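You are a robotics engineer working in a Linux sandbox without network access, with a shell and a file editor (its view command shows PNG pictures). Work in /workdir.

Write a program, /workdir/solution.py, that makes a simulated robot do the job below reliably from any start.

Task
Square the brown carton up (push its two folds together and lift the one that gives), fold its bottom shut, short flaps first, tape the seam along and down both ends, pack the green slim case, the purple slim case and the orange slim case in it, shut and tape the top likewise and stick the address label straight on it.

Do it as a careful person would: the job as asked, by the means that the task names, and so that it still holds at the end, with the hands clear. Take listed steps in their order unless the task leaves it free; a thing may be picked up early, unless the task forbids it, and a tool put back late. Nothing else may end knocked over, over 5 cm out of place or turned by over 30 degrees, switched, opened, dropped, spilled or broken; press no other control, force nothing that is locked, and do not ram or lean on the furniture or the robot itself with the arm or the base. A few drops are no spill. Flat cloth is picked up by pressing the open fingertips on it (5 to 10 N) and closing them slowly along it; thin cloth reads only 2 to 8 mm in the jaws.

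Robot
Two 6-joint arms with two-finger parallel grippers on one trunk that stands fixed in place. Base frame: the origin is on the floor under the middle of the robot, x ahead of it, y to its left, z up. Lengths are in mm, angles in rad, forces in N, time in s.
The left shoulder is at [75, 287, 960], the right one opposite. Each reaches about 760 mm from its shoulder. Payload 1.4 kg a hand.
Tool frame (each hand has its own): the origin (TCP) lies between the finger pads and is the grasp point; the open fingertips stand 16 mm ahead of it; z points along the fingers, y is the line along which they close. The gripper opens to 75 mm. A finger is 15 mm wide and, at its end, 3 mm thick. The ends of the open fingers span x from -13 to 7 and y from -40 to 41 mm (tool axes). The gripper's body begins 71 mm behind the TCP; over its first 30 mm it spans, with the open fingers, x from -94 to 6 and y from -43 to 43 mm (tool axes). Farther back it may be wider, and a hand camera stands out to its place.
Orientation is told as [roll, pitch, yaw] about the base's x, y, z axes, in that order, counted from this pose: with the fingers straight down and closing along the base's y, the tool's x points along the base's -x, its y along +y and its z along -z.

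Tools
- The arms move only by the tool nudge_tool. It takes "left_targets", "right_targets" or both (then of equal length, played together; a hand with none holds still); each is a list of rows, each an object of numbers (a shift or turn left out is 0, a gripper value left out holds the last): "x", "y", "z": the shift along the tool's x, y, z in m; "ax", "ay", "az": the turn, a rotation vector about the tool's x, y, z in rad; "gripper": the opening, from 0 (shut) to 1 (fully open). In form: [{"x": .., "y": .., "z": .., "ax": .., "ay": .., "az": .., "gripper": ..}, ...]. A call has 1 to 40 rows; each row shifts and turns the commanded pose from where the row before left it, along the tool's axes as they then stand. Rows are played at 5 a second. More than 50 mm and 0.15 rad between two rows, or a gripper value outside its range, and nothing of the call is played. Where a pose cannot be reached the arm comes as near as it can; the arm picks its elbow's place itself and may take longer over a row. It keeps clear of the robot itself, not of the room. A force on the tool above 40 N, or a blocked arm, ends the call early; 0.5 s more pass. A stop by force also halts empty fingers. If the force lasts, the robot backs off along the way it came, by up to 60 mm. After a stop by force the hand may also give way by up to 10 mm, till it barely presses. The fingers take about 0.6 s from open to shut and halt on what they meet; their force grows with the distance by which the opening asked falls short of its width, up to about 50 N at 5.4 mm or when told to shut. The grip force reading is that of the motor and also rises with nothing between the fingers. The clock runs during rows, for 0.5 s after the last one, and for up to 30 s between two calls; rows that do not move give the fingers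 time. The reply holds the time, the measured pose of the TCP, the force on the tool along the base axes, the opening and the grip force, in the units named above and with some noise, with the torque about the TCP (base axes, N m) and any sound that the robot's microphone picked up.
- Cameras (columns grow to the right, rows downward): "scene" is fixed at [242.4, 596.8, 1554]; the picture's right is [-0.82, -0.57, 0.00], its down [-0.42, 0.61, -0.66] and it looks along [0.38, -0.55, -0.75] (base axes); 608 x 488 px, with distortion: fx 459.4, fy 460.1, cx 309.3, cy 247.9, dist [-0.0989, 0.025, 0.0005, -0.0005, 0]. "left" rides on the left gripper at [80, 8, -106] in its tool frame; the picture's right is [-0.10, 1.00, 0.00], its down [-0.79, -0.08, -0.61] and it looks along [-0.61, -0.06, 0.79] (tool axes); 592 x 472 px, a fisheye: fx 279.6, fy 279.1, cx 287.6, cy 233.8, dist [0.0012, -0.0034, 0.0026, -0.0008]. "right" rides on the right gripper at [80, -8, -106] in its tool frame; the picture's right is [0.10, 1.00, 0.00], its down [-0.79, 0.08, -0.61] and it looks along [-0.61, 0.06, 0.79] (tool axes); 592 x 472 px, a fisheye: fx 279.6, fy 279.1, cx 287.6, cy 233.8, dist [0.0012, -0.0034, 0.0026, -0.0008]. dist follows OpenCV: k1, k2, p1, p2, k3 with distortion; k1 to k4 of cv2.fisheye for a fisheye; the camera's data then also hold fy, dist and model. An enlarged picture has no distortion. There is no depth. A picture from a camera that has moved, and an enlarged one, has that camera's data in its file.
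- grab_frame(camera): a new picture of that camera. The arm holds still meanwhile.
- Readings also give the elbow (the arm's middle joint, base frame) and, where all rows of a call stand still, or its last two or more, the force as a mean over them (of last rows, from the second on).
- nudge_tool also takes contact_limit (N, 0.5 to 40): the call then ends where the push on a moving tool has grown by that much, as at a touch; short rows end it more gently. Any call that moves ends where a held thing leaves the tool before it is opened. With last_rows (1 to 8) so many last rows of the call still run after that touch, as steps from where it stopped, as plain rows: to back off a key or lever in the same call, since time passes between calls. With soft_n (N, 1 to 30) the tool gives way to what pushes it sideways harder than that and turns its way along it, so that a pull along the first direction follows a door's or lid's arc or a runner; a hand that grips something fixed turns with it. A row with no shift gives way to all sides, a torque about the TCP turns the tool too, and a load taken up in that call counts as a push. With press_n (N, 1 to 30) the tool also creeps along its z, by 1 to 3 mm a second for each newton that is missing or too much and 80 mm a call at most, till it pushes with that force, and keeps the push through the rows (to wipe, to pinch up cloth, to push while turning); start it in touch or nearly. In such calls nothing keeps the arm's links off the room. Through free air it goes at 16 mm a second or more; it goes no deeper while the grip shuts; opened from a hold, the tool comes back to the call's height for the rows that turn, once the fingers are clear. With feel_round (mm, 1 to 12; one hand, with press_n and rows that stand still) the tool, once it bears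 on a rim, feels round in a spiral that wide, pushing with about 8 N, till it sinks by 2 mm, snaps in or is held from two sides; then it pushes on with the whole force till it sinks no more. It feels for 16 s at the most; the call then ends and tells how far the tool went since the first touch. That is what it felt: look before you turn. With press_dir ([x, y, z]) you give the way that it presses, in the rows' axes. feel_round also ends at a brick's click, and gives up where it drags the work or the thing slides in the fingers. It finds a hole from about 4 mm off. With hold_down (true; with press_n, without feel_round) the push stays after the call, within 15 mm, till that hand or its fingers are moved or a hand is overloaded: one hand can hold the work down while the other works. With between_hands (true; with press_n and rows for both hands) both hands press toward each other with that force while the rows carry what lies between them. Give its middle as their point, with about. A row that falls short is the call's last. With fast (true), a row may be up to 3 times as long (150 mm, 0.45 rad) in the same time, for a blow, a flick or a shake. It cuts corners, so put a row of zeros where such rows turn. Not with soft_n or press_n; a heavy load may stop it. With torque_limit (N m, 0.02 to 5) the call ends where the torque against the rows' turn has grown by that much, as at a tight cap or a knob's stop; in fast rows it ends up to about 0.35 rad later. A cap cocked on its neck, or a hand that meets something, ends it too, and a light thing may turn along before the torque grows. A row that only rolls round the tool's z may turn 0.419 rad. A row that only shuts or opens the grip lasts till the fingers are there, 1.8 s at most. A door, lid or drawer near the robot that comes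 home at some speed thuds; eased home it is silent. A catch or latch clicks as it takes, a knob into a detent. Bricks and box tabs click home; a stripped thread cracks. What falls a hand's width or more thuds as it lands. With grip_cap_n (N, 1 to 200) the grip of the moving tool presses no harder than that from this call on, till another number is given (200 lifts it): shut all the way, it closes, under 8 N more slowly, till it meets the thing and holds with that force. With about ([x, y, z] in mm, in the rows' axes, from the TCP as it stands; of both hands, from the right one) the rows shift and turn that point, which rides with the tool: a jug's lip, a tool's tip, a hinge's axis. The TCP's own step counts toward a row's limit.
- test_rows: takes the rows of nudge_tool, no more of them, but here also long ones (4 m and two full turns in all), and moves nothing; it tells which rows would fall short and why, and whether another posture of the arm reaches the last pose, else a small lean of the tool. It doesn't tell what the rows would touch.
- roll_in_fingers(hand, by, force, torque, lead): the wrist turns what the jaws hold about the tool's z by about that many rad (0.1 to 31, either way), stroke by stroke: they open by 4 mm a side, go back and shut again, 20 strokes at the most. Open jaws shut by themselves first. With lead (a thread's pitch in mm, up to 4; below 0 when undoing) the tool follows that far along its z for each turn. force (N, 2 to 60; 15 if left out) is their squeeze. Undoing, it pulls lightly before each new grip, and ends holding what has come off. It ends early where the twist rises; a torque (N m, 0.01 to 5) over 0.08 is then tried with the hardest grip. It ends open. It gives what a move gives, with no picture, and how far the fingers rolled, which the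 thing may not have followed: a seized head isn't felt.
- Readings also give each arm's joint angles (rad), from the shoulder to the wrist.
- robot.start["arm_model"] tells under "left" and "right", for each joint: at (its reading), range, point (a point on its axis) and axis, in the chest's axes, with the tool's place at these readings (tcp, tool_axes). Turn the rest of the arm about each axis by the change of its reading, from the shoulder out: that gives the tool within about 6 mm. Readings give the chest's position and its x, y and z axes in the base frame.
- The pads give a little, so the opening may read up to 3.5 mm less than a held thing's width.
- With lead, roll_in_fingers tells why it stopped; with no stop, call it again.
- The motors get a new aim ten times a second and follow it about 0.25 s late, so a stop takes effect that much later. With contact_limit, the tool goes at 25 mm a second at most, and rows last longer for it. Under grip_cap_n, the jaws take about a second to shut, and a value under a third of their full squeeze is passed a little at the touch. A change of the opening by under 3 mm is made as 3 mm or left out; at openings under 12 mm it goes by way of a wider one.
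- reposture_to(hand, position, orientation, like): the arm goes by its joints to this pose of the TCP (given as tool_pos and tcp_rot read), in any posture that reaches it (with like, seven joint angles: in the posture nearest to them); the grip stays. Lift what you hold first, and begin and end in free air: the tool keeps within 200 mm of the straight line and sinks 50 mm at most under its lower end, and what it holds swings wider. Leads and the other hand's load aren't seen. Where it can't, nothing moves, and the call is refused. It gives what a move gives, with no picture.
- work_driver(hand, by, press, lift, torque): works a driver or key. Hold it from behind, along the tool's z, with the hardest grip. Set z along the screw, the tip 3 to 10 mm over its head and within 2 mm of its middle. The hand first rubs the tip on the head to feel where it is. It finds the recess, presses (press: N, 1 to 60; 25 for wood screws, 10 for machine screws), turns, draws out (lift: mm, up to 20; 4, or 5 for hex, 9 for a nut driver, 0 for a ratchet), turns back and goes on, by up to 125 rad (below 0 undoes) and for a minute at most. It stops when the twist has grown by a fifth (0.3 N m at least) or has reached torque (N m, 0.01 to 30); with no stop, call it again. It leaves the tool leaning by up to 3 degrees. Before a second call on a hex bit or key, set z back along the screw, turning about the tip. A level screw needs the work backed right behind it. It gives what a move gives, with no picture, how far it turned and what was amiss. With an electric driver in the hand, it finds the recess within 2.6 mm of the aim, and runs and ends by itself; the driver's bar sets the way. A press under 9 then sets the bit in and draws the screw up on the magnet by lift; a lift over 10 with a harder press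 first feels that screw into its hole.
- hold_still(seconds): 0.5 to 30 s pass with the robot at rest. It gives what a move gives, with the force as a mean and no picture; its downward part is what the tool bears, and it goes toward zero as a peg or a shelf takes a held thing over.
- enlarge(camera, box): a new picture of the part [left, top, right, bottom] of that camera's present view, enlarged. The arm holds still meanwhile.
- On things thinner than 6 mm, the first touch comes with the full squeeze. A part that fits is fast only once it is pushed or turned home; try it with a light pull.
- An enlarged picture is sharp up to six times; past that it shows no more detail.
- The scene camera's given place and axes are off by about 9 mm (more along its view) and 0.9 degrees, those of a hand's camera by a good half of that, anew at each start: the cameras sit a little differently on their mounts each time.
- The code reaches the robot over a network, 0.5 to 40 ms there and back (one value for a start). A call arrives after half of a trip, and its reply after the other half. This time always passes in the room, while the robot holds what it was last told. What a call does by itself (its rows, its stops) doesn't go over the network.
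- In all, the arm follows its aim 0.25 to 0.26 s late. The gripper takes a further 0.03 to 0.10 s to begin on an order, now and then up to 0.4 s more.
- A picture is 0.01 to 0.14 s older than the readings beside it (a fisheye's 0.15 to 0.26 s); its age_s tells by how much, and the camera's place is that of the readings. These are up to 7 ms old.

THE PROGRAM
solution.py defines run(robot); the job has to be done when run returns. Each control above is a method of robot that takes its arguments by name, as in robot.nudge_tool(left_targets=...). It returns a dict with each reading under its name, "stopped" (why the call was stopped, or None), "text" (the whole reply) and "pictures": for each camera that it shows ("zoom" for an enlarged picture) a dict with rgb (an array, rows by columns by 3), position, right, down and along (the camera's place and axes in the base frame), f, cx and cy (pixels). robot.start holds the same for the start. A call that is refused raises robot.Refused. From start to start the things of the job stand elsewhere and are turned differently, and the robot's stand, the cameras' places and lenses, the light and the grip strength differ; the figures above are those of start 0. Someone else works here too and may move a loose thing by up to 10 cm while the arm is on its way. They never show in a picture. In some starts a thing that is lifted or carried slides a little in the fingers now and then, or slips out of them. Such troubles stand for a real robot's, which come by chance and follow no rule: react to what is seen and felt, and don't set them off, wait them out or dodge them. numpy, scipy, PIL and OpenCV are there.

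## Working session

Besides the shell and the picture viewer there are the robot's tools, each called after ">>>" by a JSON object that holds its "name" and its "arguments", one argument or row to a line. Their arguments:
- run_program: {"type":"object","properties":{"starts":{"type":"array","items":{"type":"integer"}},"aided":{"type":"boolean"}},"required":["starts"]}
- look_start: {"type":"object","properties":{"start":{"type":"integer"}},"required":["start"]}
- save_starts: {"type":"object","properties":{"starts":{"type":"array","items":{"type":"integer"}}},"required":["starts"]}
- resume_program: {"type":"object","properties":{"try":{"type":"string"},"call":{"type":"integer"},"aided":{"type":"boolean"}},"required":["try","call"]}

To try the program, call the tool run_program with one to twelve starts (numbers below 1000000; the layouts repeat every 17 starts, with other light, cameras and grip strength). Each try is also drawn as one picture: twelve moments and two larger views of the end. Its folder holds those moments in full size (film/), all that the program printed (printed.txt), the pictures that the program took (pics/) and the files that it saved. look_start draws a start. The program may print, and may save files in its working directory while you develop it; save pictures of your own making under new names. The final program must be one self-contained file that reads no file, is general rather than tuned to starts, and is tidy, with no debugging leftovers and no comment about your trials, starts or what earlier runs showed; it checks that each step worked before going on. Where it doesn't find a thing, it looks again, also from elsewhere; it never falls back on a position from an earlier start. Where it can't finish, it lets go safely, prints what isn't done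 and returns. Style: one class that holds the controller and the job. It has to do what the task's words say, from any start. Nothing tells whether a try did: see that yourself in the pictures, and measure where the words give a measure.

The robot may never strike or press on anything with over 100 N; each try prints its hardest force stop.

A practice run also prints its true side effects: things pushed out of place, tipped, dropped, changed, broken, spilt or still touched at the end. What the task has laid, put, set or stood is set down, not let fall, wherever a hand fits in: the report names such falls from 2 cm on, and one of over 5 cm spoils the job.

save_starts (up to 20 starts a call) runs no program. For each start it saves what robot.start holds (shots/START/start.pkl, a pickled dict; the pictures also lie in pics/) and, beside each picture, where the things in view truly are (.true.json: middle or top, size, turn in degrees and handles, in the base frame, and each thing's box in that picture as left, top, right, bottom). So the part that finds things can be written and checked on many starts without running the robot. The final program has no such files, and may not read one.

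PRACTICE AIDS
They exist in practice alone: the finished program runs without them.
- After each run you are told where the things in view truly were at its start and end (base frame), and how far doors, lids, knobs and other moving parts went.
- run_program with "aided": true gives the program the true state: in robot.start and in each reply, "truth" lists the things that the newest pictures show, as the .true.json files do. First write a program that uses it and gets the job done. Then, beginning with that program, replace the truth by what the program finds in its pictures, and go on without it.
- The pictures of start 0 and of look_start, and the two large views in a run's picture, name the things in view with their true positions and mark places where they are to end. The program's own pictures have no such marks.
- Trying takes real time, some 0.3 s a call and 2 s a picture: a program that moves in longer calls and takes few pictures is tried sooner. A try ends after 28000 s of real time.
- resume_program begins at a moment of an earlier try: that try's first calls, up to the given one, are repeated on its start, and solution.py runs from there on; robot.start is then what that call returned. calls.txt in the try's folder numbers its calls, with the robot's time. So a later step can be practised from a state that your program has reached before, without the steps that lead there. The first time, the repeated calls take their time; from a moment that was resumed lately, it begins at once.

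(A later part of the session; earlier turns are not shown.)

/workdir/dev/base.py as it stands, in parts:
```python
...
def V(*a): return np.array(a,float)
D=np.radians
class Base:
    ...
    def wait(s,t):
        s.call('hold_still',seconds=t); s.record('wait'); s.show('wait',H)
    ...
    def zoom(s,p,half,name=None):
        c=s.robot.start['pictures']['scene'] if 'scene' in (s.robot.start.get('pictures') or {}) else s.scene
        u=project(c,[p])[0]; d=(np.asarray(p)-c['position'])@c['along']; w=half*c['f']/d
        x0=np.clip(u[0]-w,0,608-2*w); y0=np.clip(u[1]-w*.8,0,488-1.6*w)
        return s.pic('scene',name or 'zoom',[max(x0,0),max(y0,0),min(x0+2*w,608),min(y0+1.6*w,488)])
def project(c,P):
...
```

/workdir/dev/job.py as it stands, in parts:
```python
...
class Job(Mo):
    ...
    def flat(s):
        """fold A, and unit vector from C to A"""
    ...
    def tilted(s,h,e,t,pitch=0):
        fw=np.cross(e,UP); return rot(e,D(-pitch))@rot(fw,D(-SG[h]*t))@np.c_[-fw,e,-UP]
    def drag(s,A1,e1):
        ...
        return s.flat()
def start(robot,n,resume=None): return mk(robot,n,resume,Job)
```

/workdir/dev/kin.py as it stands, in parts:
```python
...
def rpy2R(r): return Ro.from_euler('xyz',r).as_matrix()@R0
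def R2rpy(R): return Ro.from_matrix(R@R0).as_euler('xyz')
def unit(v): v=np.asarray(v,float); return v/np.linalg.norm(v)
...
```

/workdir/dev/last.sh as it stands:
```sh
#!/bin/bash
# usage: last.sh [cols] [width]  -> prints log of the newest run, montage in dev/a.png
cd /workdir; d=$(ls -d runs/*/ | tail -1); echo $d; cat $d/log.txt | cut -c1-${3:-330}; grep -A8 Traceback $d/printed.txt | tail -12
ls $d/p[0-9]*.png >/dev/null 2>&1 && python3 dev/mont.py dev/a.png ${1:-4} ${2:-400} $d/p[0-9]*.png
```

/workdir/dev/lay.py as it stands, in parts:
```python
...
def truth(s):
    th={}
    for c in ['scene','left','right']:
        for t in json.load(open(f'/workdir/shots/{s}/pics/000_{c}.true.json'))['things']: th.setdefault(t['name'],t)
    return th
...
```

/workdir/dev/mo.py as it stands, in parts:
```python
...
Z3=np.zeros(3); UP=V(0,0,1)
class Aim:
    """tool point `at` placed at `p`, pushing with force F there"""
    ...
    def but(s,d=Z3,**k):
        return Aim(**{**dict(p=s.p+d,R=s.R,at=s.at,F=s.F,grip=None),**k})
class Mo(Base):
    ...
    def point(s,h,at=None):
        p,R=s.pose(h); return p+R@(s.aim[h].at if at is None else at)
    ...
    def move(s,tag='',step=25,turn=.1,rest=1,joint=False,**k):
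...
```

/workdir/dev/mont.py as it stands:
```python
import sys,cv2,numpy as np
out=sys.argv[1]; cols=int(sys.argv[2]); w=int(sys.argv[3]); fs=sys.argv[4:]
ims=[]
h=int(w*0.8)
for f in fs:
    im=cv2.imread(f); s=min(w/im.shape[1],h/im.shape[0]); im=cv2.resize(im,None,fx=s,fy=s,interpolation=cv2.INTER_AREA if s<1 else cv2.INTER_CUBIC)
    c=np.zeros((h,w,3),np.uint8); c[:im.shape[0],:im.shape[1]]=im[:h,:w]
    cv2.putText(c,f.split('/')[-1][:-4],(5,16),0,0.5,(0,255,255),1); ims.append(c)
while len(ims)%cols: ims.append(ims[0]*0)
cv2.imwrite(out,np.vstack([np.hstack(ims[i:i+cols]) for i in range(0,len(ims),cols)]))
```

```bash
cd /workdir; cd runs/035_start6; ls p0[0-3]*.png | head -12 | tr '\n' ' '; python3 - <<'E'
import sys; sys.path.insert(0,'/workdir/dev')
from base import *
last=None
for e in pickle.load(open('hist.pkl','rb'))[:40]:
    t=e['truth'].get('red tape gun')
    if t and t['centre']!=last: last=t['centre']; print(e['n'],last,t['yaw'])
    if 10<e['n']<16: print(e['n'],e['tag'],[ (np.array(e['r'][h+'_tool_pos'])+rpy2R(e['r'][h+'_tcp_rot'])@e['aim'][h]['at'],e['aim'][h]['p']) for h in H])
E
python3 ../../dev/mont.py ../../dev/a.png 4 400 p009*.png p010*.png p016*.png p017*.png
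```

```text
p001_scene.png p009_scene.png p010_scene.png p016_right.png p017_left.png p020_scene.png p026_right.png p027_left.png p030_scene.png p036_right.png p037_left.png 2 [440.0, 495.0, 769.0] 19.0
11  [(array([456. , 396.9, 792.7]), array([455.4, 395. , 792.5])), (array([447.5, -28.1, 800.7]), array([446.5, -24.9, 799.2]))]
12  [(array([457.5, 397.9, 748.3]), array([455.4, 395. , 742.5])), (array([442.8, -30.1, 747.8]), array([446.5, -24.9, 749.2]))]
13 [437.0, 461.0, 769.0] 19.0
13 touch [(array([454.3, 362.5, 748.9]), array([450.9, 357.8, 742.5])), (array([442.7, -30. , 747.8]), array([446.5, -24.9, 749.2]))]
14 [434.0, 427.0, 769.0] 16.0
14 squeeze [(array([446.8, 293.4, 766.8]), array([450.9, 357.8, 742.5])), (array([440.6,  25.6, 770.8]), array([442.8, -30.1, 747.8]))]
15 arc [(array([446.5, 293. , 766.9]), array([450.9, 357.8, 742.5])), (array([437.9,  37.4, 819.2]), array([442.8, -27.1, 789.8]))]
18 [433.0, 452.0, 769.0] 12.0
19 [435.0, 457.0, 769.0] 13.0
23 [435.0, 456.0, 769.0] 13.0
24 [438.0, 435.0, 769.0] 11.0
28 [439.0, 463.0, 769.0] 4.0
29 [440.0, 468.0, 769.0] 4.0
32 [440.0, 467.0, 769.0] 4.0
33 [440.0, 443.0, 778.0] 2.0
34 [444.0, 449.0, 769.0] 3.0
38 [443.0, 470.0, 769.0] 3.0
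39 [445.0, 476.0, 769.0] 4.0
```

View /workdir/dev/a.png

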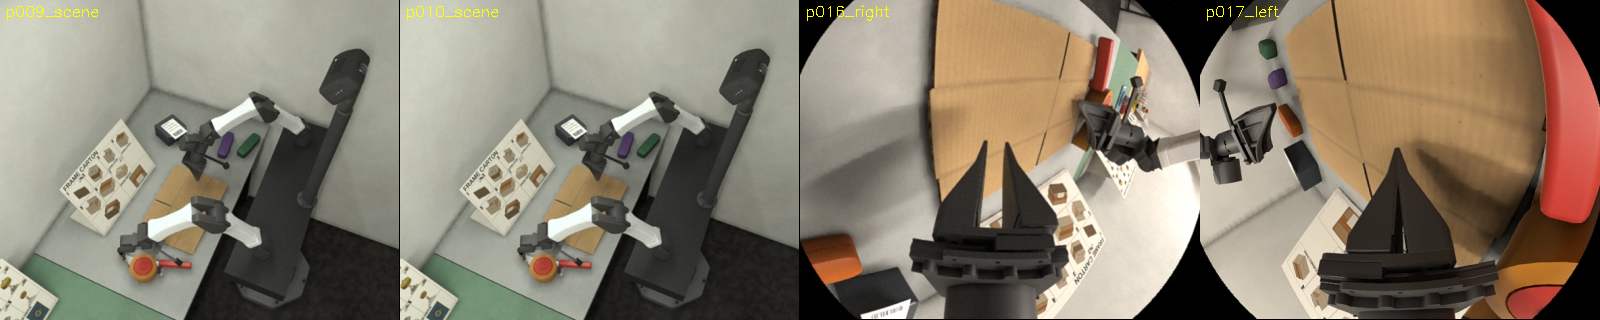

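```bash
cd /workdir
cat > dev/s2.py <<'E'
from lay import *
from scipy.optimize import least_squares
for s in range(17):
    d=pickle.load(open(f'/workdir/shots/{s}/start.pkl','rb')); out=f'{s:2d}'
    for cam in ('left','right','scene'):
        c=d['pictures'][cam]; Hh,W=c['rgb'].shape[:2]
        T=[t for t in json.load(open(f'/workdir/shots/{s}/pics/000_{cam}.true.json'))['things'] if 'box' in t and 'size' in t and 'yaw' in t and 'centre' in t and 'gun' not in t['name'] and 'leaflet' not in t['name'] and 'inside' not in t['name']]
        def res(x):
            R=Ro.from_rotvec(x[:3]).as_matrix(); c2=dict(c,position=c['position']+x[3:],**{k:R@c[k] for k in('right','down','along')}); r=[]
            for t in T:
                P=np.array([t['centre']+Rz(D(t['yaw']))@(V(i,j,k)*t['size'])/2 for i in(-1,1) for j in(-1,1) for k in(-1,1)]); u=project(c2,P)
                b=np.r_[u.min(0),u.max(0)]; ok=(np.array(t['box'])>1)&(np.array(t['box'])<V(W,Hh,W,Hh)-2); r+=list((b-t['box'])*ok)
            return np.r_[r,x[3:]/6,x[:3]*5]
        f=least_squares(res,np.zeros(6),loss='soft_l1'); out+=f' | {cam[0]} n{len(T)} r{np.degrees(f.x[:3])} t{f.x[3:].round()} rms{np.sqrt(np.mean(f.fun**2)):.1f}'
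    print(out)
E
cd dev; python3 s2.py
```

```text
 0 | l n2 r[-1.8  1.3 -4. ] t[-1. 45.  4.] rms8.0 | r n4 r[2.3 2.7 1.3] t[-7. -3. 21.] rms7.6 | s n5 r[-0.4  0.9  0.4] t[-4.  4.  5.] rms7.9
 1 | l n5 r[ 1.3  0.6 -0.2] t[-15.  21.  -2.] rms2.5 | r n5 r[ 0.  -2.1 -0.5] t[-4.  0. -8.] rms2.3 | s n6 r[-0.5 -0.1 -0.2] t[-2.  4.  2.] rms9.3
 2 | l n5 r[  0.2 -10.2   0.3] t[-74.   5.   2.] rms6.5 | r n5 r[ 1.4 -0.1  3.3] t[ -8. -31.   5.] rms3.7 | s n6 r[-0.9 -0.5 -1.1] t[ 3. -3. -1.] rms18.3
 3 | l n2 r[-1.6  3.2  0.7] t[ 1. 16.  4.] rms1.7 | r n4 r[-2.2  2.   0.7] t[-1. -0. 10.] rms6.5 | s n5 r[ 0.2 -0.4 -0.5] t[0. 5. 3.] rms19.3
 4 | l n4 r[ 0.9 -0.3  1.7] t[-5. 13.  4.] rms10.8 | r n5 r[2.1 0.6 0.8] t[-2.  1.  2.] rms2.5 | s n5 r[0.5 0.4 0.4] t[ 1. -2.  1.] rms8.4
 5 | l n5 r[-1.2  2.3 -0.2] t[-5. 31. -1.] rms6.7 | r n5 r[ 0.   1.8 -1.7] t[ 1. -0. 12.] rms4.7 | s n6 r[ 0.6  0.4 -0.7] t[-1.  5.  5.] rms10.1
 6 | l n3 r[ 0.9 -0.9 -1.3] t[-14.   7.   2.] rms4.2 | r n5 r[-0.3 -1.3 -2.7] t[-23.   2.  -0.] rms5.9 | s n6 r[-0.2  0.3  0.9] t[-0.  2.  2.] rms5.7
 7 | l n4 r[-0.4  1.9  2.9] t[ 5. -0. -3.] rms2.0 | r n4 r[ 0.4  0.7 -4.7] t[ 1.  5. -3.] rms2.8 | s n5 r[-0.9 -0.2  0.1] t[ 0.  0. -0.] rms8.4
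 8 | l n4 r[-1.2 -3.6 -2.1] t[-26.   4.   1.] rms9.4 | r n4 r[-6.7  4.2  0.9] t[12.  6. 19.] rms13.9 | s n4 r[ 0.4 -0.   0.4] t[ 1. -3. -4.] rms23.5
 9 | l n3 r[-1.   2.8 -2.9] t[ 1. 31.  2.] rms6.7 | r n3 r[-2.   3.  -0.2] t[-3.  0. 15.] rms6.8 | s n5 r[ 0.5  0.7 -0.3] t[-0. -5. -0.] rms7.5
10 | l n3 r[-4.5  1.5 -3.5] t[-1. 40.  4.] rms4.7 | r n5 r[ 0.8 -1.4  0.4] t[-6. -8.  9.] rms3.4 | s n5 r[-1.  -1.4 -2.3] t[ 0. 46.  3.] rms8.2
11 | l n3 r[-0.3  0.3 -3.5] t[ 4.  3. -1.] rms12.0 | r n5 r[0.  3.  0.6] t[  0. -11.   6.] rms5.6 | s n6 r[-0.7  1.1 -0.7] t[-0. -0.  2.] rms6.5
12 | l n3 r[ 9.7  1.9 -0.6] t[-2.  4. 51.] rms6.2 | r n5 r[-0.8 -0.6 -4.4] t[-2.  8. -0.] rms2.7 | s n6 r[-0.   0.7 -0.9] t[ 1. 10.  1.] rms17.7
13 | l n3 r[ 0.9  0.1 -0.8] t[-5. 16.  3.] rms4.1 | r n4 r[ 0.5 -3.2  0.1] t[-19.  -1.   3.] rms1.6 | s n5 r[ 0.8 -0.3 -0.6] t[-1.  8.  1.] rms5.4
14 | l n3 r[-1.3  0.4  0. ] t[16.  7.  1.] rms1.7 | r n5 r[-0.1  1.4 -2.3] t[ 6.  3. 10.] rms1.6 | s n6 r[ 0.   0.1 -0.5] t[1. 2. 1.] rms6.6
15 | l n4 r[-3.3 -3.  -2.9] t[-18.  10.  -3.] rms6.4 | r n4 r[-0.1 -1.9  2.6] t[-0.  2.  2.] rms7.8 | s n5 r[0.1 0.1 0.2] t[-3.  6.  2.] rms10.2
16 | l n5 r[-0.1  5.3  0.8] t[-0. 23. 17.] rms7.8 | r n5 r[ 3.6 -4.1  0.9] t[-8. -6.  3.] rms3.5 | s n6 r[ 0.7  1.2 -0.7] t[0. 7. 4.] rms19.2
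```

```bash
cd /workdir
cat > solution.py <<'E'
import sys; sys.path.insert(0,'/workdir/dev')
from job import *
def run(robot):
    b=start(robot,4); A1=V(440,362,742); e1=V(0,1,0)
    b.quiet=True; b.log(b.drag(A1,e1))
    def trial(wR,wL,tL,tR,F):
        A,e=b.flat()
        if np.linalg.norm(A-A1)>14 or e@e1<.997: A,e=b.drag(A1,e1)
        RL=b.tilted('left',e,tL); RR=b.tilted('right',e,tR); f=V(-3,wR/2+2.2,16); g=V(-3,-wL/2-2.2,16)
        C=A-e*390; C[2]=740+(wR+4.4)*np.sin(D(tR)); A[2]=740+(wL+4.4)*np.sin(D(tL))
        b.move(left=Aim(A+e*10+UP*50,RL,g,grip=wL),right=Aim(C-e*6+UP*50,RR,f,grip=wR))
        b.move(left=Aim(A+e*10,RL,g,(0,0,-3)),right=Aim(C-e*6,RR,f,(0,0,-3)),step=12)
        z0=b.point('right')[2]-C[2]; zl=b.point('left')[2]-A[2]
        b.move('touch',left=Aim(A-e*2,RL,g,-2*e-3*UP),right=Aim(C+e*2,RR,f,2*e-3*UP),step=6); C=b.point('right'); A=b.point('left')
        b.move('squeeze',left=Aim(A,RL,g,-F*e-4*UP),right=Aim(C,RR,f,F*e-4*UP))
        C2=b.point('right'); A2=b.point('left')
        b.move('arc',right=Aim(C+e*3+UP*42,RR,f,F*e-UP),step=7); C3=b.point('right'); A3=b.point('left'); b.pic('right'); b.pic('left')
        b.log(wR,wL,tL,tR,F,'z0',round(z0,1),'rise',round(C2[2]-C[2],1),'zl',round(zl,1),round(A2[2]-A[2],1),'dist',round(np.linalg.norm(A2-C2),1),round(np.linalg.norm(A3-C3),1),'lift',round(C3[2]-C2[2]),'TH',[t['now'] for n,t in b.truth.items() if 'wall' in n and 'now' in t][:1])
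        b.move(left=b.aim['left'].but(F=-3*e-2*UP),right=Aim(C+V(0,0,3),RR,f,3*e),step=10)
        b.move(left=b.aim['left'].but(e*15+UP*60,F=Z3),right=Aim(C-e*15+UP*60,RR,f))
    for a in ((19,0,22,23,15),(16,0,22,23,15),(22,0,22,23,15),(19,5,22,23,15),(16,5,22,23,15),(13,5,22,23,15),(19,5,22,23,9),(22,5,22,23,9),(19,9,22,23,12),(25,5,22,23,12)):
        trial(*a)
E
```

```text
(no output)
```

>>> {"name": "run_program", "arguments": {
  "starts": [4],
  "aided": true
}}

```text
start 4: the program ran to its end; ended at 152 s after 136 calls; force stops 0; side effects: none; picture: runs/036_start4/film.png
truly, at the start (base frame, mm): brown carton middle [435.0, 235.0, 742.0], turned -90.0 degrees; green slim case middle [317.0, -175.0, 759.0], turned -90.0 degrees; brown carton inside top [390.0, 235.0, 828.0], turned -90.0 degrees; purple slim case middle [401.0, -175.0, 759.0], turned -90.0 degrees; orange slim case middle [485.0, -175.0, 759.0], turned -90.0 degrees; address label middle [605.0, -180.0, 815.0], turned -90.0 degrees; brown carton right bottom flap middle [345.0, 40.0, 745.0], turned to -0.0 degrees (shut 90.0, open 0.0); brown carton back bottom flap middle [341.0, 65.0, 752.0], turned to 0.0 degrees (shut 90.0, open 0.0); brown carton back wall middle [435.0, 65.0, 752.0], turned to 178.0 degrees (shut 90.0, open 0.0); brown carton front bottom flap middle [341.0, 235.0, 742.0], turned to 0.0 degrees (shut 90.0, open 0.0); brown carton left bottom flap middle [345.0, 260.0, 749.0], turned to 0.0 degrees (shut 90.0, open 0.0); brown carton back top flap middle [529.0, 65.0, 752.0], turned to 0.0 degrees (shut 90.0, open 0.0); brown carton left wall middle [435.0, 260.0, 749.0], turned to 2.0 degrees (shut 90.0, open 0.0); label feeder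 middle [631.0, -180.0, 777.0], turned -90.0 degrees; brown carton front top flap middle [529.0, 235.0, 742.0], turned to 0.0 degrees (shut 90.0, open 0.0); brown carton left top flap middle [525.0, 260.0, 749.0], turned to 0.0 degrees (shut 90.0, open 0.0)
truly, at the end (base frame, mm): brown carton middle [444.0, 235.0, 742.0], turned -89.0 degrees; green slim case middle [317.0, -175.0, 759.0], turned -90.0 degrees; brown carton inside top [400.0, 234.0, 828.0], turned -89.0 degrees; purple slim case middle [401.0, -175.0, 759.0], turned -90.0 degrees; orange slim case middle [485.0, -175.0, 759.0], turned -91.0 degrees; address label middle [605.0, -180.0, 815.0], turned -90.0 degrees; red tape gun middle [469.0, 484.0, 769.0], turned 10.0 degrees; brown carton right wall middle [449.0, 40.0, 745.0], turned to 2.0 degrees (shut 90.0, open 0.0); brown carton left wall middle [444.0, 260.0, 749.0], turned to 2.0 degrees (shut 90.0, open 0.0); brown carton right bottom flap middle [359.0, 38.0, 745.0], turned to 0.1 degrees (shut 90.0, open 0.0); brown carton back wall middle [448.0, 65.0, 752.0], turned to 178.0 degrees (shut 90.0, open 0.0); brown carton left top flap middle [534.0, 262.0, 749.0], turned to -0.0 degrees (shut 90.0, open 0.0); brown carton back bottom flap middle [354.0, 63.0, 751.0], turned to 0.2 degrees (shut 90.0, open 0.0); brown carton right top flap middle [539.0, 42.0, 745.0], turned to -0.0 degrees (shut 90.0, open 0.0); brown carton left bottom flap middle [354.0, 258.0, 749.0], turned to -0.0 degrees (shut 90.0, open 0.0); brown carton back top flap middle [542.0, 68.0, 751.0], turned to 0.3 degrees (shut 90.0, open 0.0)
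truly, parts that move: brown carton right bottom flap turns from 90 (shut) to 0 (open) degrees: -0 at the start, -0 to 0.1 on the way, 0.1 at the end; brown carton back bottom flap turns from 90 (shut) to 0 (open) degrees: 0 at the start, 0 to 0.2 on the way, 0.2 at the end; brown carton back wall turns from 90 (shut) to 0 (open) degrees: 178 at the start, 165.5 to 178 on the way, 178 at the end; brown carton front bottom flap turns from 90 (shut) to 0 (open) degrees: 0 at the start, 0 to 0.2 on the way, 0.1 at the end; brown carton left bottom flap turns from 90 (shut) to 0 (open) degrees: 0 at the start, -0.1 to 0 on the way, -0 at the end; brown carton back top flap turns from 90 (shut) to 0 (open) degrees: 0 at the start, 0 to 0.3 on the way, 0.3 at the end; brown carton left wall turns from 90 (shut) to 0 (open) degrees: 2 at the start, 2 to 14.5 on the way, 2 at the end; brown carton front top flap turns from 90 (shut) to 0 (open) degrees: 0 at the start, 0 to 0.2 on the way, 0.2 at the end
```

```bash
cd /workdir; dev/last.sh 5 320 | grep -v ' T $'
```

```text
runs/036_start4/
(array([446.2, 357.3, 742. ]), array([0., 1., 0.]))
19 0 22 23 15 z0 0.0 rise 2.2 zl 0.5 0.5 dist 377.4 374.6 lift 35 TH [166.4]
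16 0 22 23 15 z0 -0.4 rise 2.6 zl 0.8 0.8 dist 377.2 374.6 lift 37 TH [14.1]
22 0 22 23 15 z0 -0.8 rise 2.8 zl 0.8 0.4 dist 378.0 374.8 lift 38 TH [14.5]
19 5 22 23 15 z0 -0.1 rise 1.8 zl 0.6 1.7 dist 377.6 375.2 lift 36 TH [166.4]
16 5 22 23 15 z0 0.0 rise 2.2 zl 1.1 2.5 dist 378.4 375.6 lift 35 TH [13.2]
13 5 22 23 15 z0 -0.5 rise 2.2 zl 1.2 1.4 dist 378.4 378.1 lift 32 TH [2.0]
19 5 22 23 9 z0 -0.0 rise 2.1 zl 0.9 0.6 dist 383.7 382.9 lift 32 TH [178.0]
22 5 22 23 9 z0 0.1 rise 1.5 zl 1.2 0.6 dist 382.9 382.3 lift 32 TH [2.0]
19 9 22 23 12 z0 0.2 rise 2.2 zl 0.7 1.1 dist 381.2 380.3 lift 31 TH [178.0]
25 5 22 23 12 z0 -0.4 rise 3.1 zl 1.2 0.2 dist 380.9 358.5 lift 38 TH [2.0]
```

```bash
cd /workdir
cat >> dev/job.py <<'E'
def square(s,A,e,yc,wR=19,F=16):
    fw=np.cross(e,UP); RL=s.tilted('left',e,22); RR=s.tilted('right',e,23); f=V(-3,wR/2+2.2,16)
    C=A-e*390; C[2]=740+(wR+4.4)*np.sin(D(23))
    s.move(left=Aim(A+e*10+UP*50,RL,TIP,grip=0),right=Aim(C-e*6+UP*50,RR,f,grip=wR))
    s.move(left=Aim(A+e*10,RL,TIP,(0,0,-3)),right=Aim(C-e*6,RR,f,(0,0,-3)),step=12)
    s.move('touch',left=Aim(A-e*2,RL,TIP,-2*e-3*UP),right=Aim(C+e*2,RR,f,2*e-3*UP),step=6); C=s.point('right'); A=s.point('left')
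    s.move('squeeze',left=Aim(A,RL,TIP,-F*e-4*UP),right=Aim(C,RR,f,F*e-4*UP))
    B=(A-220*e+C+170*e)/2; B[2]=C[2]-6; go=yc+85-B[1]
    def both(th,ro,F,tl,tr,k=0):
        o=B+e*go*k; a=o+217*(e*np.cos(D(ro))+UP*np.sin(D(ro))); c=o+168*(-e*np.cos(D(th-ro))+UP*np.sin(D(th-ro))); u=unit(c-a)*F
        c[2]=max(c[2],B[2]+6)
        return dict(left=Aim(a,s.tilted('left',e,tl),TIP,u-UP*3*(ro==0)),right=Aim(c,s.tilted('right',e,tr),f,-u-UP*2*(ro==th)))
    def seq(*L): return {h:[both(*l)[h] for l in L] for h in H}
    s.move('arc',**seq((8,0,F,22,23),(15,0,F-1,22,28),(25,0,11,22,35)),step=7); s.pic('right')
    s.move('arc',**seq((45,0,7,22,45)),step=7); s.pic('right')
    s.move('rock',**seq((48,25,6,45,45,.3),(52,52,6,55,35,.6)),step=9); s.pic('right'); s.pic('left')
    s.move('up',**seq((70,70,5,55,40,.8),(90,90,4,50,50,1)),step=10); s.pic('right'); s.pic('left')
    s.move('over',**seq((110,110,4,45,55,1),(127,127,4,40,62,1)),step=10); s.pic('right')
    s.move('back',**seq((110,110,1,45,60,1),(90,90,0,45,55,1),(80,80,0,45,50,1)),step=10); s.pic('right')
    s.move('off',left=s.aim['left'].but(e*120+UP*30),right=s.aim['right'].but(-e*60+UP*80,F=Z3)); s.wait(2); s.zoom(V(435,100,820),260)
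Job.square=square
E
cat > solution.py <<'E'
import sys; sys.path.insert(0,'/workdir/dev')
from job import *
def run(robot):
    b=start(robot,4); A1=V(440,362,742); e1=V(0,1,0)
    b.quiet=True; A,e=b.drag(A1,e1); b.quiet=False
    b.square(A,e,90)
E
```

```text
(no output)
```

>>> {"name": "run_program", "arguments": {
  "starts": [4],
  "aided": true
}}

```text
start 4: the program crashed; ended at 23 s after 17 calls; force stops 0; side effects: parcel right is still touched; parcel back is still touched; parcel left is still touched; picture: runs/037_start4/film.png
truly, at the start (base frame, mm): brown carton middle [435.0, 235.0, 742.0], turned -90.0 degrees; green slim case middle [317.0, -175.0, 759.0], turned -90.0 degrees; brown carton inside top [390.0, 235.0, 828.0], turned -90.0 degrees; purple slim case middle [401.0, -175.0, 759.0], turned -90.0 degrees; orange slim case middle [485.0, -175.0, 759.0], turned -90.0 degrees; address label middle [605.0, -180.0, 815.0], turned -90.0 degrees; brown carton right bottom flap middle [345.0, 40.0, 745.0], turned to -0.0 degrees (shut 90.0, open 0.0); brown carton back bottom flap middle [341.0, 65.0, 752.0], turned to 0.0 degrees (shut 90.0, open 0.0); brown carton back wall middle [435.0, 65.0, 752.0], turned to 178.0 degrees (shut 90.0, open 0.0); brown carton front bottom flap middle [341.0, 235.0, 742.0], turned to 0.0 degrees (shut 90.0, open 0.0); brown carton left bottom flap middle [345.0, 260.0, 749.0], turned to 0.0 degrees (shut 90.0, open 0.0); brown carton back top flap middle [529.0, 65.0, 752.0], turned to 0.0 degrees (shut 90.0, open 0.0); brown carton left wall middle [435.0, 260.0, 749.0], turned to 2.0 degrees (shut 90.0, open 0.0); label feeder middle [631.0, -180.0, 777.0], turned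 -90.0 degrees; brown carton front top flap middle [529.0, 235.0, 742.0], turned to 0.0 degrees (shut 90.0, open 0.0); brown carton left top flap middle [525.0, 260.0, 749.0], turned to 0.0 degrees (shut 90.0, open 0.0)
truly, at the end (base frame, mm): brown carton middle [443.0, 249.0, 742.0], turned -90.0 degrees; green slim case middle [317.0, -175.0, 759.0], turned -90.0 degrees; brown carton inside top [399.0, 248.0, 829.0], turned -90.0 degrees; purple slim case middle [401.0, -175.0, 759.0], turned -90.0 degrees; orange slim case middle [485.0, -175.0, 759.0], turned -90.0 degrees; address label middle [605.0, -180.0, 815.0], turned -90.0 degrees; brown carton left wall middle [443.0, 296.0, 802.0], turned to 41.9 degrees (shut 90.0, open 0.0); brown carton right wall middle [443.0, 74.0, 799.0], turned to 41.9 degrees (shut 90.0, open 0.0); brown carton left bottom flap middle [353.0, 297.0, 802.0], turned to -0.0 degrees (shut 90.0, open 0.0); brown carton left top flap middle [533.0, 296.0, 802.0], turned to -0.0 degrees (shut 90.0, open 0.0); brown carton back wall middle [443.0, 122.0, 859.0], turned to 138.1 degrees (shut 90.0, open 0.0); brown carton right bottom flap middle [353.0, 74.0, 799.0], turned to 0.0 degrees (shut 90.0, open 0.0); red tape gun middle [469.0, 484.0, 769.0], turned 10.0 degrees; brown carton right top flap middle [533.0, 74.0, 799.0], turned to 0.0 degrees (shut 90.0, open 0.0); brown carton front bottom flap middle [349.0, 249.0, 742.0], turned to 0.0 degrees (shut 90.0, open 0.0); brown carton front top flap middle [537.0, 248.0, 742.0], turned to 0.0 degrees (shut 90.0, open 0.0)
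truly, parts that move: brown carton right bottom flap turns from 90 (shut) to 0 (open) degrees: -0 at the start, -0 to -0 on the way, 0 at the end; brown carton back bottom flap turns from 90 (shut) to 0 (open) degrees: 0 at the start, 0 to 0 on the way, 0 at the end; brown carton back wall turns from 90 (shut) to 0 (open) degrees: 178 at the start, 138.1 to 178 on the way, 138.1 at the end; brown carton front bottom flap turns from 90 (shut) to 0 (open) degrees: 0 at the start, 0 to 0 on the way, 0 at the end; brown carton left bottom flap turns from 90 (shut) to 0 (open) degrees: 0 at the start, 0 to 0 on the way, -0 at the end; brown carton back top flap turns from 90 (shut) to 0 (open) degrees: 0 at the start, 0 to 0 on the way, 0 at the end; brown carton left wall turns from 90 (shut) to 0 (open) degrees: 2 at the start, 2 to 41.9 on the way, 41.9 at the end; brown carton front top flap turns from 90 (shut) to 0 (open) degrees: 0 at the start, 0 to 0 on the way, 0 at the end
Traceback (most recent call last):
  File "solution.py", line 6, in run
    b.square(A,e,90)
    ~~~~~~~~^^^^^^^^
  File "/workdir/dev/job.py", line 51, in square
    s.move('rock',**seq((48,25,6,45,45,.3),(52,52,6,55,35,.6)),step=9); s.pic('right'); s.pic('left')
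    ~~~~~~^^^^^^^^^^^^^^^^^^^^^^^^^^^^^^^^^^^^^^^^^^^^^^^^^^^^^^^^^^^^
  File "/workdir/dev/mo.py", line 61, in move
    if worst<-0.03: raise RuntimeError('margin '+tag)
                    ^^^^^^^^^^^^^^^^^^^^^^^^^^^^^^^^^
RuntimeError: margin rock
```

```bash
cd /workdir; rm runs/037*/p*scene.png; dev/last.sh 5 320 | grep -v ' T $' | tail -n +8
```

```text
#13 t=17.4 squeeze l p[444.2 356.1 742.9] e[-1.9 -9.1 0.2] r[-1.2 1.2 -0.1] F[-4 10 6] g0.0
#13 t=17.4 squeeze r p[442.3 -22.1 752.4] e[ 5.2 11.  2.8] r[ 1.2 -1.6 0.4] F[ 6 -9 3] g18.1
#14 t=20.4 arc l p[444.8 356.6 743.7] e[ 1.4 -1.4 0.1] r[-0.7 -0.4 -0.1] F[ 4 15 0] g0.0
#14 t=20.4 arc r p[440.8 -14.5 802.5] e[ 0.9 -3.3 -12.1] r[-2.3 -0.3 -0. ] F[ 7 -7 0] g18.1
#15 T brown carton:[443, 250, 742] y-90 t0 | left wall:19
#16 t=23.0 arc l p[445. 357.9 743.4] e[ 1.5 -0.2 -0.2] r[-0.4 -0.5 -0.1] F[ 6 10 2] g0.0
#16 t=23.0 arc r p[441.5 17.1 858.9] e[ 1.2 -5.1 -3.5] r[-0.1 0.8 -0.4] F[ 4 -8 1] g18.9
#17 T brown carton:[443, 249, 742] y-90 t0 | left wall:42
   !! margin rock left -0.1 [-0.33, 0.92, 1.02, 1.64, 0.69, -0.55]
Traceback (most recent call last):
  File "solution.py", line 6, in run
    b.square(A,e,90)
    ~~~~~~~~^^^^^^^^
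  File "/workdir/dev/job.py", line 51, in square
```

View /workdir/dev/a.png

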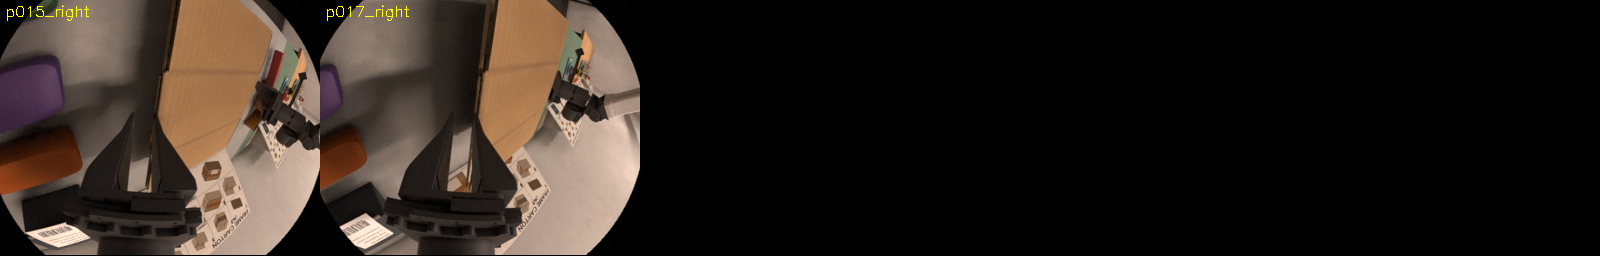

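```bash
cd /workdir; python3 - <<'E'
s=open('dev/job.py').read()
s=s.replace("def start(robot,n,resume=None): return mk(robot,n,resume,Job)",'''def margin(h,a): return ik(h,a.tcp,a.R)[1]
def best(h,aims,enough=.22):
    """first aim with enough room to the joint limits, else the roomiest"""
    return max(aims,key=lambda a:min(margin(h,a),enough))
class Dry(Job):
    def play(s,tag='',**k):
        for h in H:
            if h in k:
                a=s.aim[h]; s.cmd[h]=k[h][-1][:2]; s.r[h+'_tool_pos']=a.tcp; s.r[h+'_tcp_rot']=R2rpy(a.R)
                s.log(tag,h[0],a.p,'m%.2f'%margin(h,a),np.round(ik(h,a.tcp,a.R)[0],2).tolist())
        s.last=dict(stopped=None,text=''); return s.last
    def log(s,*a): print(*a)
    def pic(s,*a,**k): pass
    def wait(s,t): pass
class Fake:
    def __init__(s,n): s.start=pickle.load(open(f'/workdir/shots/{n}/start.pkl','rb'))
def start(robot,n,resume=None):
    if robot is None: os.chdir('/tmp'); return mk(Fake(n),n,resume,Dry)
    return mk(robot,n,resume,Job)''')
s=s.replace("return dict(left=Aim(a,s.tilted('left',e,tl),TIP,u-UP*3*(ro==0)),right=Aim(c,s.tilted('right',e,tr),f,-u-UP*2*(ro==th)))",
"P=range(0,50,5) if th>20 else [0]\n        return dict(left=best('left',[Aim(a,s.tilted('left',e,tl,p),TIP,u-UP*3*(ro==0)) for p in P]),right=best('right',[Aim(c,s.tilted('right',e,tr,p),f,-u-UP*2*(ro==th)) for p in P]))")
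s=s.replace("    B=(A-220*e+C+170*e)/2;","    s.mem['sq']=(A,C,e,f); arc(s,yc)\ndef arc(s,yc,F=16):\n    A,C,e,f=s.mem['sq']; B=(A-220*e+C+170*e)/2;")
s=s.replace("s.move('off',left=s.aim['left'].but(e*120+UP*30)","s.move('off',left=s.aim['left'].but(e*60+UP*20)")
open('dev/job.py','w').write(s)
E
cat > solution.py <<'E'
import sys; sys.path.insert(0,'/workdir/dev')
from job import *
def run(robot):
    b=start(robot,4,('037_start4',13)); A=b.aim['left'].p; C=b.aim['right'].p
    b.mem['sq']=(A,C,V(0,1,0),b.aim['right'].at); arc(b,90)
if __name__=='__main__': run(None)
E
python3 solution.py
```

```text
arc l [441.6 358.  743.6] m0.63 [-0.29, 0.94, 1.41, 0.91, 1.2, -0.31]
arc r [441.6 -11.2 814.6] m0.92 [0.39, 0.82, 1.46, 0.61, 1.01, 0.47]
arc l [441.6 358.  743.6] m0.63 [-0.29, 0.94, 1.41, 0.91, 1.2, -0.31]
arc r [441.6  22.2 862.4] m0.83 [0.41, 0.76, 1.46, 0.54, 0.87, 0.55]
rock l [441.6 295.  914.6] m0.29 [-0.36, 0.66, 1.43, 1.25, 0.58, -0.65]
rock r [441.6  -6.6 749.6] m0.97 [0.4, 0.96, 1.48, 0.43, 1.01, 0.48]
up l [441.6 175.  960.6] m0.25 [-0.03, 0.63, 1.27, 1.28, 0.7, -0.05]
up r [441.6   7.  749.6] m0.74 [0.36, 1.0, 1.58, 0.16, 0.77, 0.53]
over l [441.6  44.4 916.9] m0.63 [0.32, 0.64, 1.35, 0.9, 0.91, 0.4]
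over r [441.6   7.  749.6] m0.54 [0.32, 1.07, 1.64, -0.11, 0.58, 0.62]
back l [441.6 212.7 957.3] m0.27 [-0.1, 0.57, 1.31, 1.27, 0.78, -0.14]
back r [441.6   7.  749.6] m0.74 [0.36, 1.0, 1.58, 0.16, 0.77, 0.53]
   !! margin off left -0.01 [-0.24, 0.67, 1.09, 1.54, 0.79, -0.34]
off l [441.6 272.7 977.3] m-0.01 [-0.24, 0.67, 1.09, 1.54, 0.79, -0.34]
off r [441.6 -53.  829.6] m0.69 [0.23, 0.77, 1.62, 0.48, 0.73, 0.35]
```

```bash
cd /workdir; sed -i "s/s.move('off',left=s.aim\['left'\].but(e\*60+UP\*20)/s.move('off',left=s.aim['left'].but(e*80+UP*20,R=s.tilted('left',e,45,25))/" dev/job.py; python3 solution.py | tail -3
```

```text
back r [441.6   7.  749.6] m0.74 [0.36, 1.0, 1.58, 0.16, 0.77, 0.53]
off l [441.6 292.7 977.3] m0.37 [-0.32, 0.41, 1.47, 1.17, 0.7, -0.46]
off r [441.6 -53.  829.6] m0.69 [0.23, 0.77, 1.62, 0.48, 0.73, 0.35]
```

>>> {"name": "resume_program", "arguments": {
  "try": "037_start4",
  "call": 13,
  "aided": true
}}

```text
start 4: the program ran to its end; ended at 45 s after 17 calls; force stops 0; side effects: none; picture: runs/038_start4/film.png
truly, at the start (base frame, mm): brown carton middle [435.0, 235.0, 742.0], turned -90.0 degrees; green slim case middle [317.0, -175.0, 759.0], turned -90.0 degrees; brown carton inside top [390.0, 235.0, 828.0], turned -90.0 degrees; purple slim case middle [401.0, -175.0, 759.0], turned -90.0 degrees; orange slim case middle [485.0, -175.0, 759.0], turned -90.0 degrees; address label middle [605.0, -180.0, 815.0], turned -90.0 degrees; brown carton right bottom flap middle [345.0, 40.0, 745.0], turned to -0.0 degrees (shut 90.0, open 0.0); brown carton back bottom flap middle [341.0, 65.0, 752.0], turned to 0.0 degrees (shut 90.0, open 0.0); brown carton back wall middle [435.0, 65.0,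 752.0], turned to 178.0 degrees (shut 90.0, open 0.0); brown carton front bottom flap middle [341.0, 235.0, 742.0], turned to 0.0 degrees (shut 90.0, open 0.0); brown carton left bottom flap middle [345.0, 260.0, 749.0], turned to 0.0 degrees (shut 90.0, open 0.0); brown carton back top flap middle [529.0, 65.0, 752.0], turned to 0.0 degrees (shut 90.0, open 0.0); brown carton left wall middle [435.0, 260.0, 749.0], turned to 2.0 degrees (shut 90.0, open 0.0); label feeder middle [631.0, -180.0, 777.0], turned -90.0 degrees; brown carton front top flap middle [529.0, 235.0, 742.0], turned to 0.0 degrees (shut 90.0, open 0.0); brown carton left top flap middle [525.0, 260.0, 749.0], turned to 0.0 degrees (shut 90.0, open 0.0)
truly, at the end (base frame, mm): brown carton middle [432.0, 262.0, 845.0], turned -84.0 degrees; green slim case middle [317.0, -175.0, 759.0], turned -90.0 degrees; brown carton inside top [395.0, 178.0, 878.0], turned -84.0 degrees; purple slim case middle [401.0, -175.0, 759.0], turned -90.0 degrees; orange slim case middle [488.0, -174.0, 759.0], turned -90.0 degrees; address label middle [605.0, -180.0, 815.0], turned -90.0 degrees; brown carton left wall middle [436.0, 218.0, 949.0], turned to 67.6 degrees (shut 90.0, open 0.0); brown carton left top flap middle [526.0, 226.0, 949.0], turned to -0.0 degrees (shut 90.0, open 0.0); brown carton left bottom flap middle [347.0, 209.0, 949.0], turned to -0.0 degrees (shut 90.0, open 0.0); brown carton front top flap middle [525.0, 271.0, 845.0], turned to 0.0 degrees (shut 90.0, open 0.0); brown carton back wall middle [449.0, 90.0, 846.0], turned to 112.4 degrees (shut 90.0, open 0.0); brown carton front bottom flap middle [339.0, 253.0, 845.0], turned to 0.0 degrees (shut 90.0, open 0.0); brown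 carton back bottom flap middle [356.0, 81.0, 846.0], turned to 0.0 degrees (shut 90.0, open 0.0); brown carton back top flap middle [542.0, 99.0, 846.0], turned to 0.4 degrees (shut 90.0, open 0.0); brown carton right wall middle [445.0, 134.0, 742.0], turned to 67.6 degrees (shut 90.0, open 0.0); label feeder middle [631.0, -180.0, 777.0], turned -90.0 degrees
truly, parts that move: brown carton right bottom flap turns from 90 (shut) to 0 (open) degrees: -0 at the start, -0 to 0.3 on the way, 0.3 at the end; brown carton back bottom flap turns from 90 (shut) to 0 (open) degrees: 0 at the start, 0 to 0 on the way, 0 at the end; brown carton back wall turns from 90 (shut) to 0 (open) degrees: 178 at the start, 45 to 178 on the way, 112.4 at the end; brown carton front bottom flap turns from 90 (shut) to 0 (open) degrees: 0 at the start, 0 to 0 on the way, 0 at the end; brown carton left bottom flap turns from 90 (shut) to 0 (open) degrees: 0 at the start, 0 to 0 on the way, -0 at the end; brown carton back top flap turns from 90 (shut) to 0 (open) degrees: 0 at the start, 0 to 0.4 on the way, 0.4 at the end; brown carton left wall turns from 90 (shut) to 0 (open) degrees: 2 at the start, 2 to 135 on the way, 67.6 at the end; brown carton front top flap turns from 90 (shut) to 0 (open) degrees: 0 at the start, 0 to 0 on the way, 0 at the end
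```

```bash
cd /workdir; dev/last.sh 5 320 | grep -v ' T $' | tail -n +8
```

```text
#18 t=28.4 rock l p[438.1 298.5 909.5] e[-3.5 3.5 -5.1] r[ 0.8 0.9 -0. ] F[ 5 10 3] g0.0
#18 t=28.4 rock r p[446.7 -16.8 755.2] e[ 5. -10.2  5.7] r[-0.3 -0.6 -0.6] F[ -5 -11  4] g18.5
#19 T brown carton:[440, 224, 822] y-87 t47 | left wall:51
#20 T brown carton:[440, 224, 822] y-87 t47 | left wall:51
#21 t=32.2 up l p[440. 170. 968.] e[-1.6 -5.  7.4] r[-1.4 0.3 0.2] F[-6 0 2] g0.0
#21 t=32.2 up r p[455.7 -1.7 760. ] e[14.1 -8.7 10.5] r[ 0. -1.2 -1.6] F[ 0 -4 2] g18.9
#22 T brown carton:[441, 168, 853] y-83 t88 | left wall:95
#23 T brown carton:[441, 168, 853] y-83 t89 | left wall:95
#24 t=36.1 over l p[440.4 54.6 913.9] e[-1.2 10.2 -3. ] r[1.9 0.8 0.7] F[-8 5 3] g0.0
#24 t=36.1 over r p[454. 12. 780.] e[12.4 5. 30.4] r[ 1.9 -0.8 -0.4] F[ 0 -1 9] g18.5
#25 T brown carton:[448, 137, 832] y94 t136 | left wall:135
#26 t=40.8 back l p[445.1 205.4 969.3] e[ 3.5 -7.2 12. ] r[-3.1 -0.7 0.2] F[7 0 5] g0.0
#26 t=40.8 back r p[453.8 12. 760.3] e[12.2 5. 10.7] r[ 2.2 -2.4 0.2] F[2 2 1] g18.5
#27 T brown carton:[437, 212, 853] y96 t95 | left wall:94
#28 t=42.4 off l p[442.8 294.3 974.3] e[ 1.2 1.6 -3. ] r[0.1 0.5 0.2] F[5 3 0] g0.0
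#28 t=42.4 off r p[442.5 -54.5 824.3] e[ 0.9 -1.5 -5.3] r[-0.5 0.3 -0.1] F[ 0 1 -3] g18.9
#29 t=45.0 wait l p[443.3 294.3 974.4] e[ 1.7 1.6 -2.9] r[0.2 0.1 0.1] F[6 4 0] g0.0
#29 t=45.0 wait r p[441.6 -55.2 824.7] e[-0. -2.2 -4.9] r[-0.6 0.5 0. ] F[ 0 1 -2] g18.9
#30 T brown carton:[432, 262, 845] y-84 t68 | left wall:68
```

View /workdir/dev/a.png

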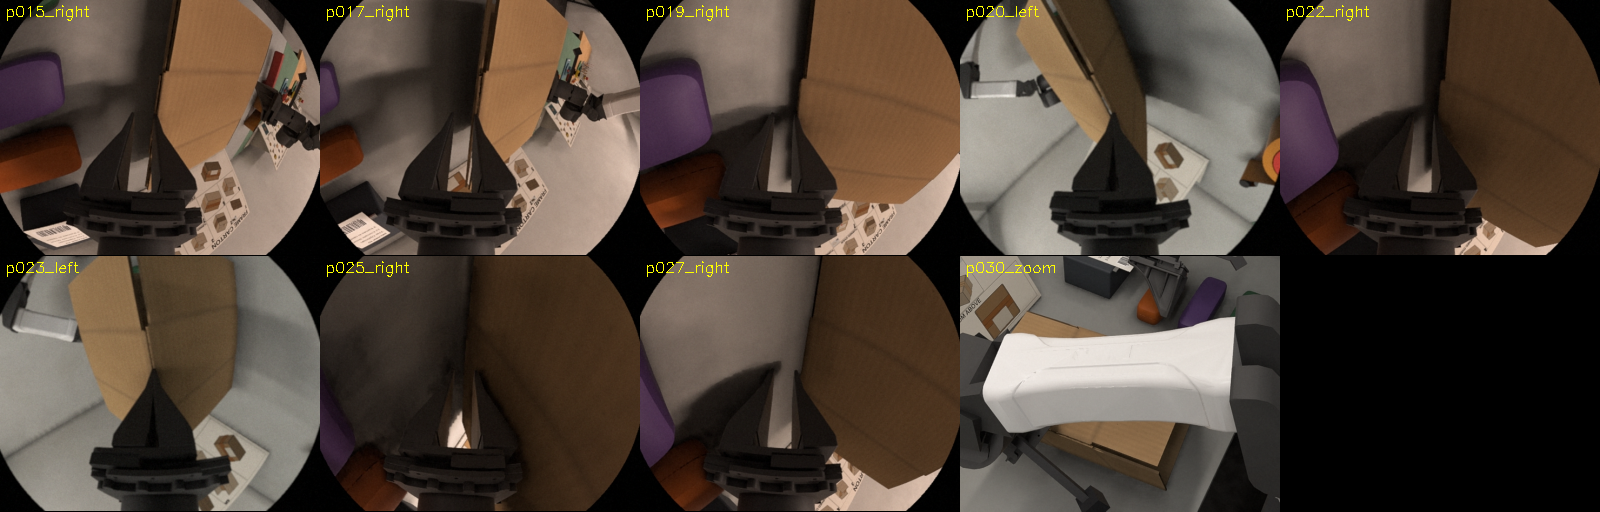

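```bash
cd /workdir; python3 - <<'E'
s=open('dev/job.py').read()
a=s.index("    s.move('arc',**seq((45,0,7"); b=s.index("Job.square=square")
s=s[:a]+'''    s.move('arc',**seq((40,8,8,30,42,.1),(60,24,6,45,50,.3),(90,38,4.5,55,55,.6),(110,45,4,60,58,.8),(128,50,4,62,60,1)),step=10); s.pic('right'); s.pic('left')
    s.move('back',**seq((108,46,1.5,60,55,1)),step=10); s.pic('right')
    s.move('roll',**seq((106,75,1.5,52,45,1),(102,100,1,45,38,1)),step=10); s.pic('right'); s.pic('left')
    L=s.aim['left']
    s.move('off',left=[L.but(e*25+UP*25,F=Z3),L.but(e*130+UP*30,F=Z3,R=s.tilted('left',e,45,25))],right=[s.aim['right'].but(-e*15+UP*5,F=Z3),s.aim['right'].but(-e*50+UP*90,F=Z3)],step=12); s.wait(2); s.zoom(V(435,100,820),260); s.pic('right')
'''+s[b:]
s=s.replace("-u-UP*2*(ro==th))","-u-UP*(ro>0))").replace("u-UP*3*(ro==0))","u-UP*(3 if ro==0 else 1))")
open('dev/job.py','w').write(s)
E
python3 solution.py | grep -E '!!|off'
```

```text
off l [441.6 267.3 987.3] m0.42 [-0.26, 0.36, 1.5, 1.11, 0.71, -0.36]
off r [441.6 -42.9 839.6] m0.88 [0.31, 0.74, 1.51, 0.66, 0.94, 0.39]
```

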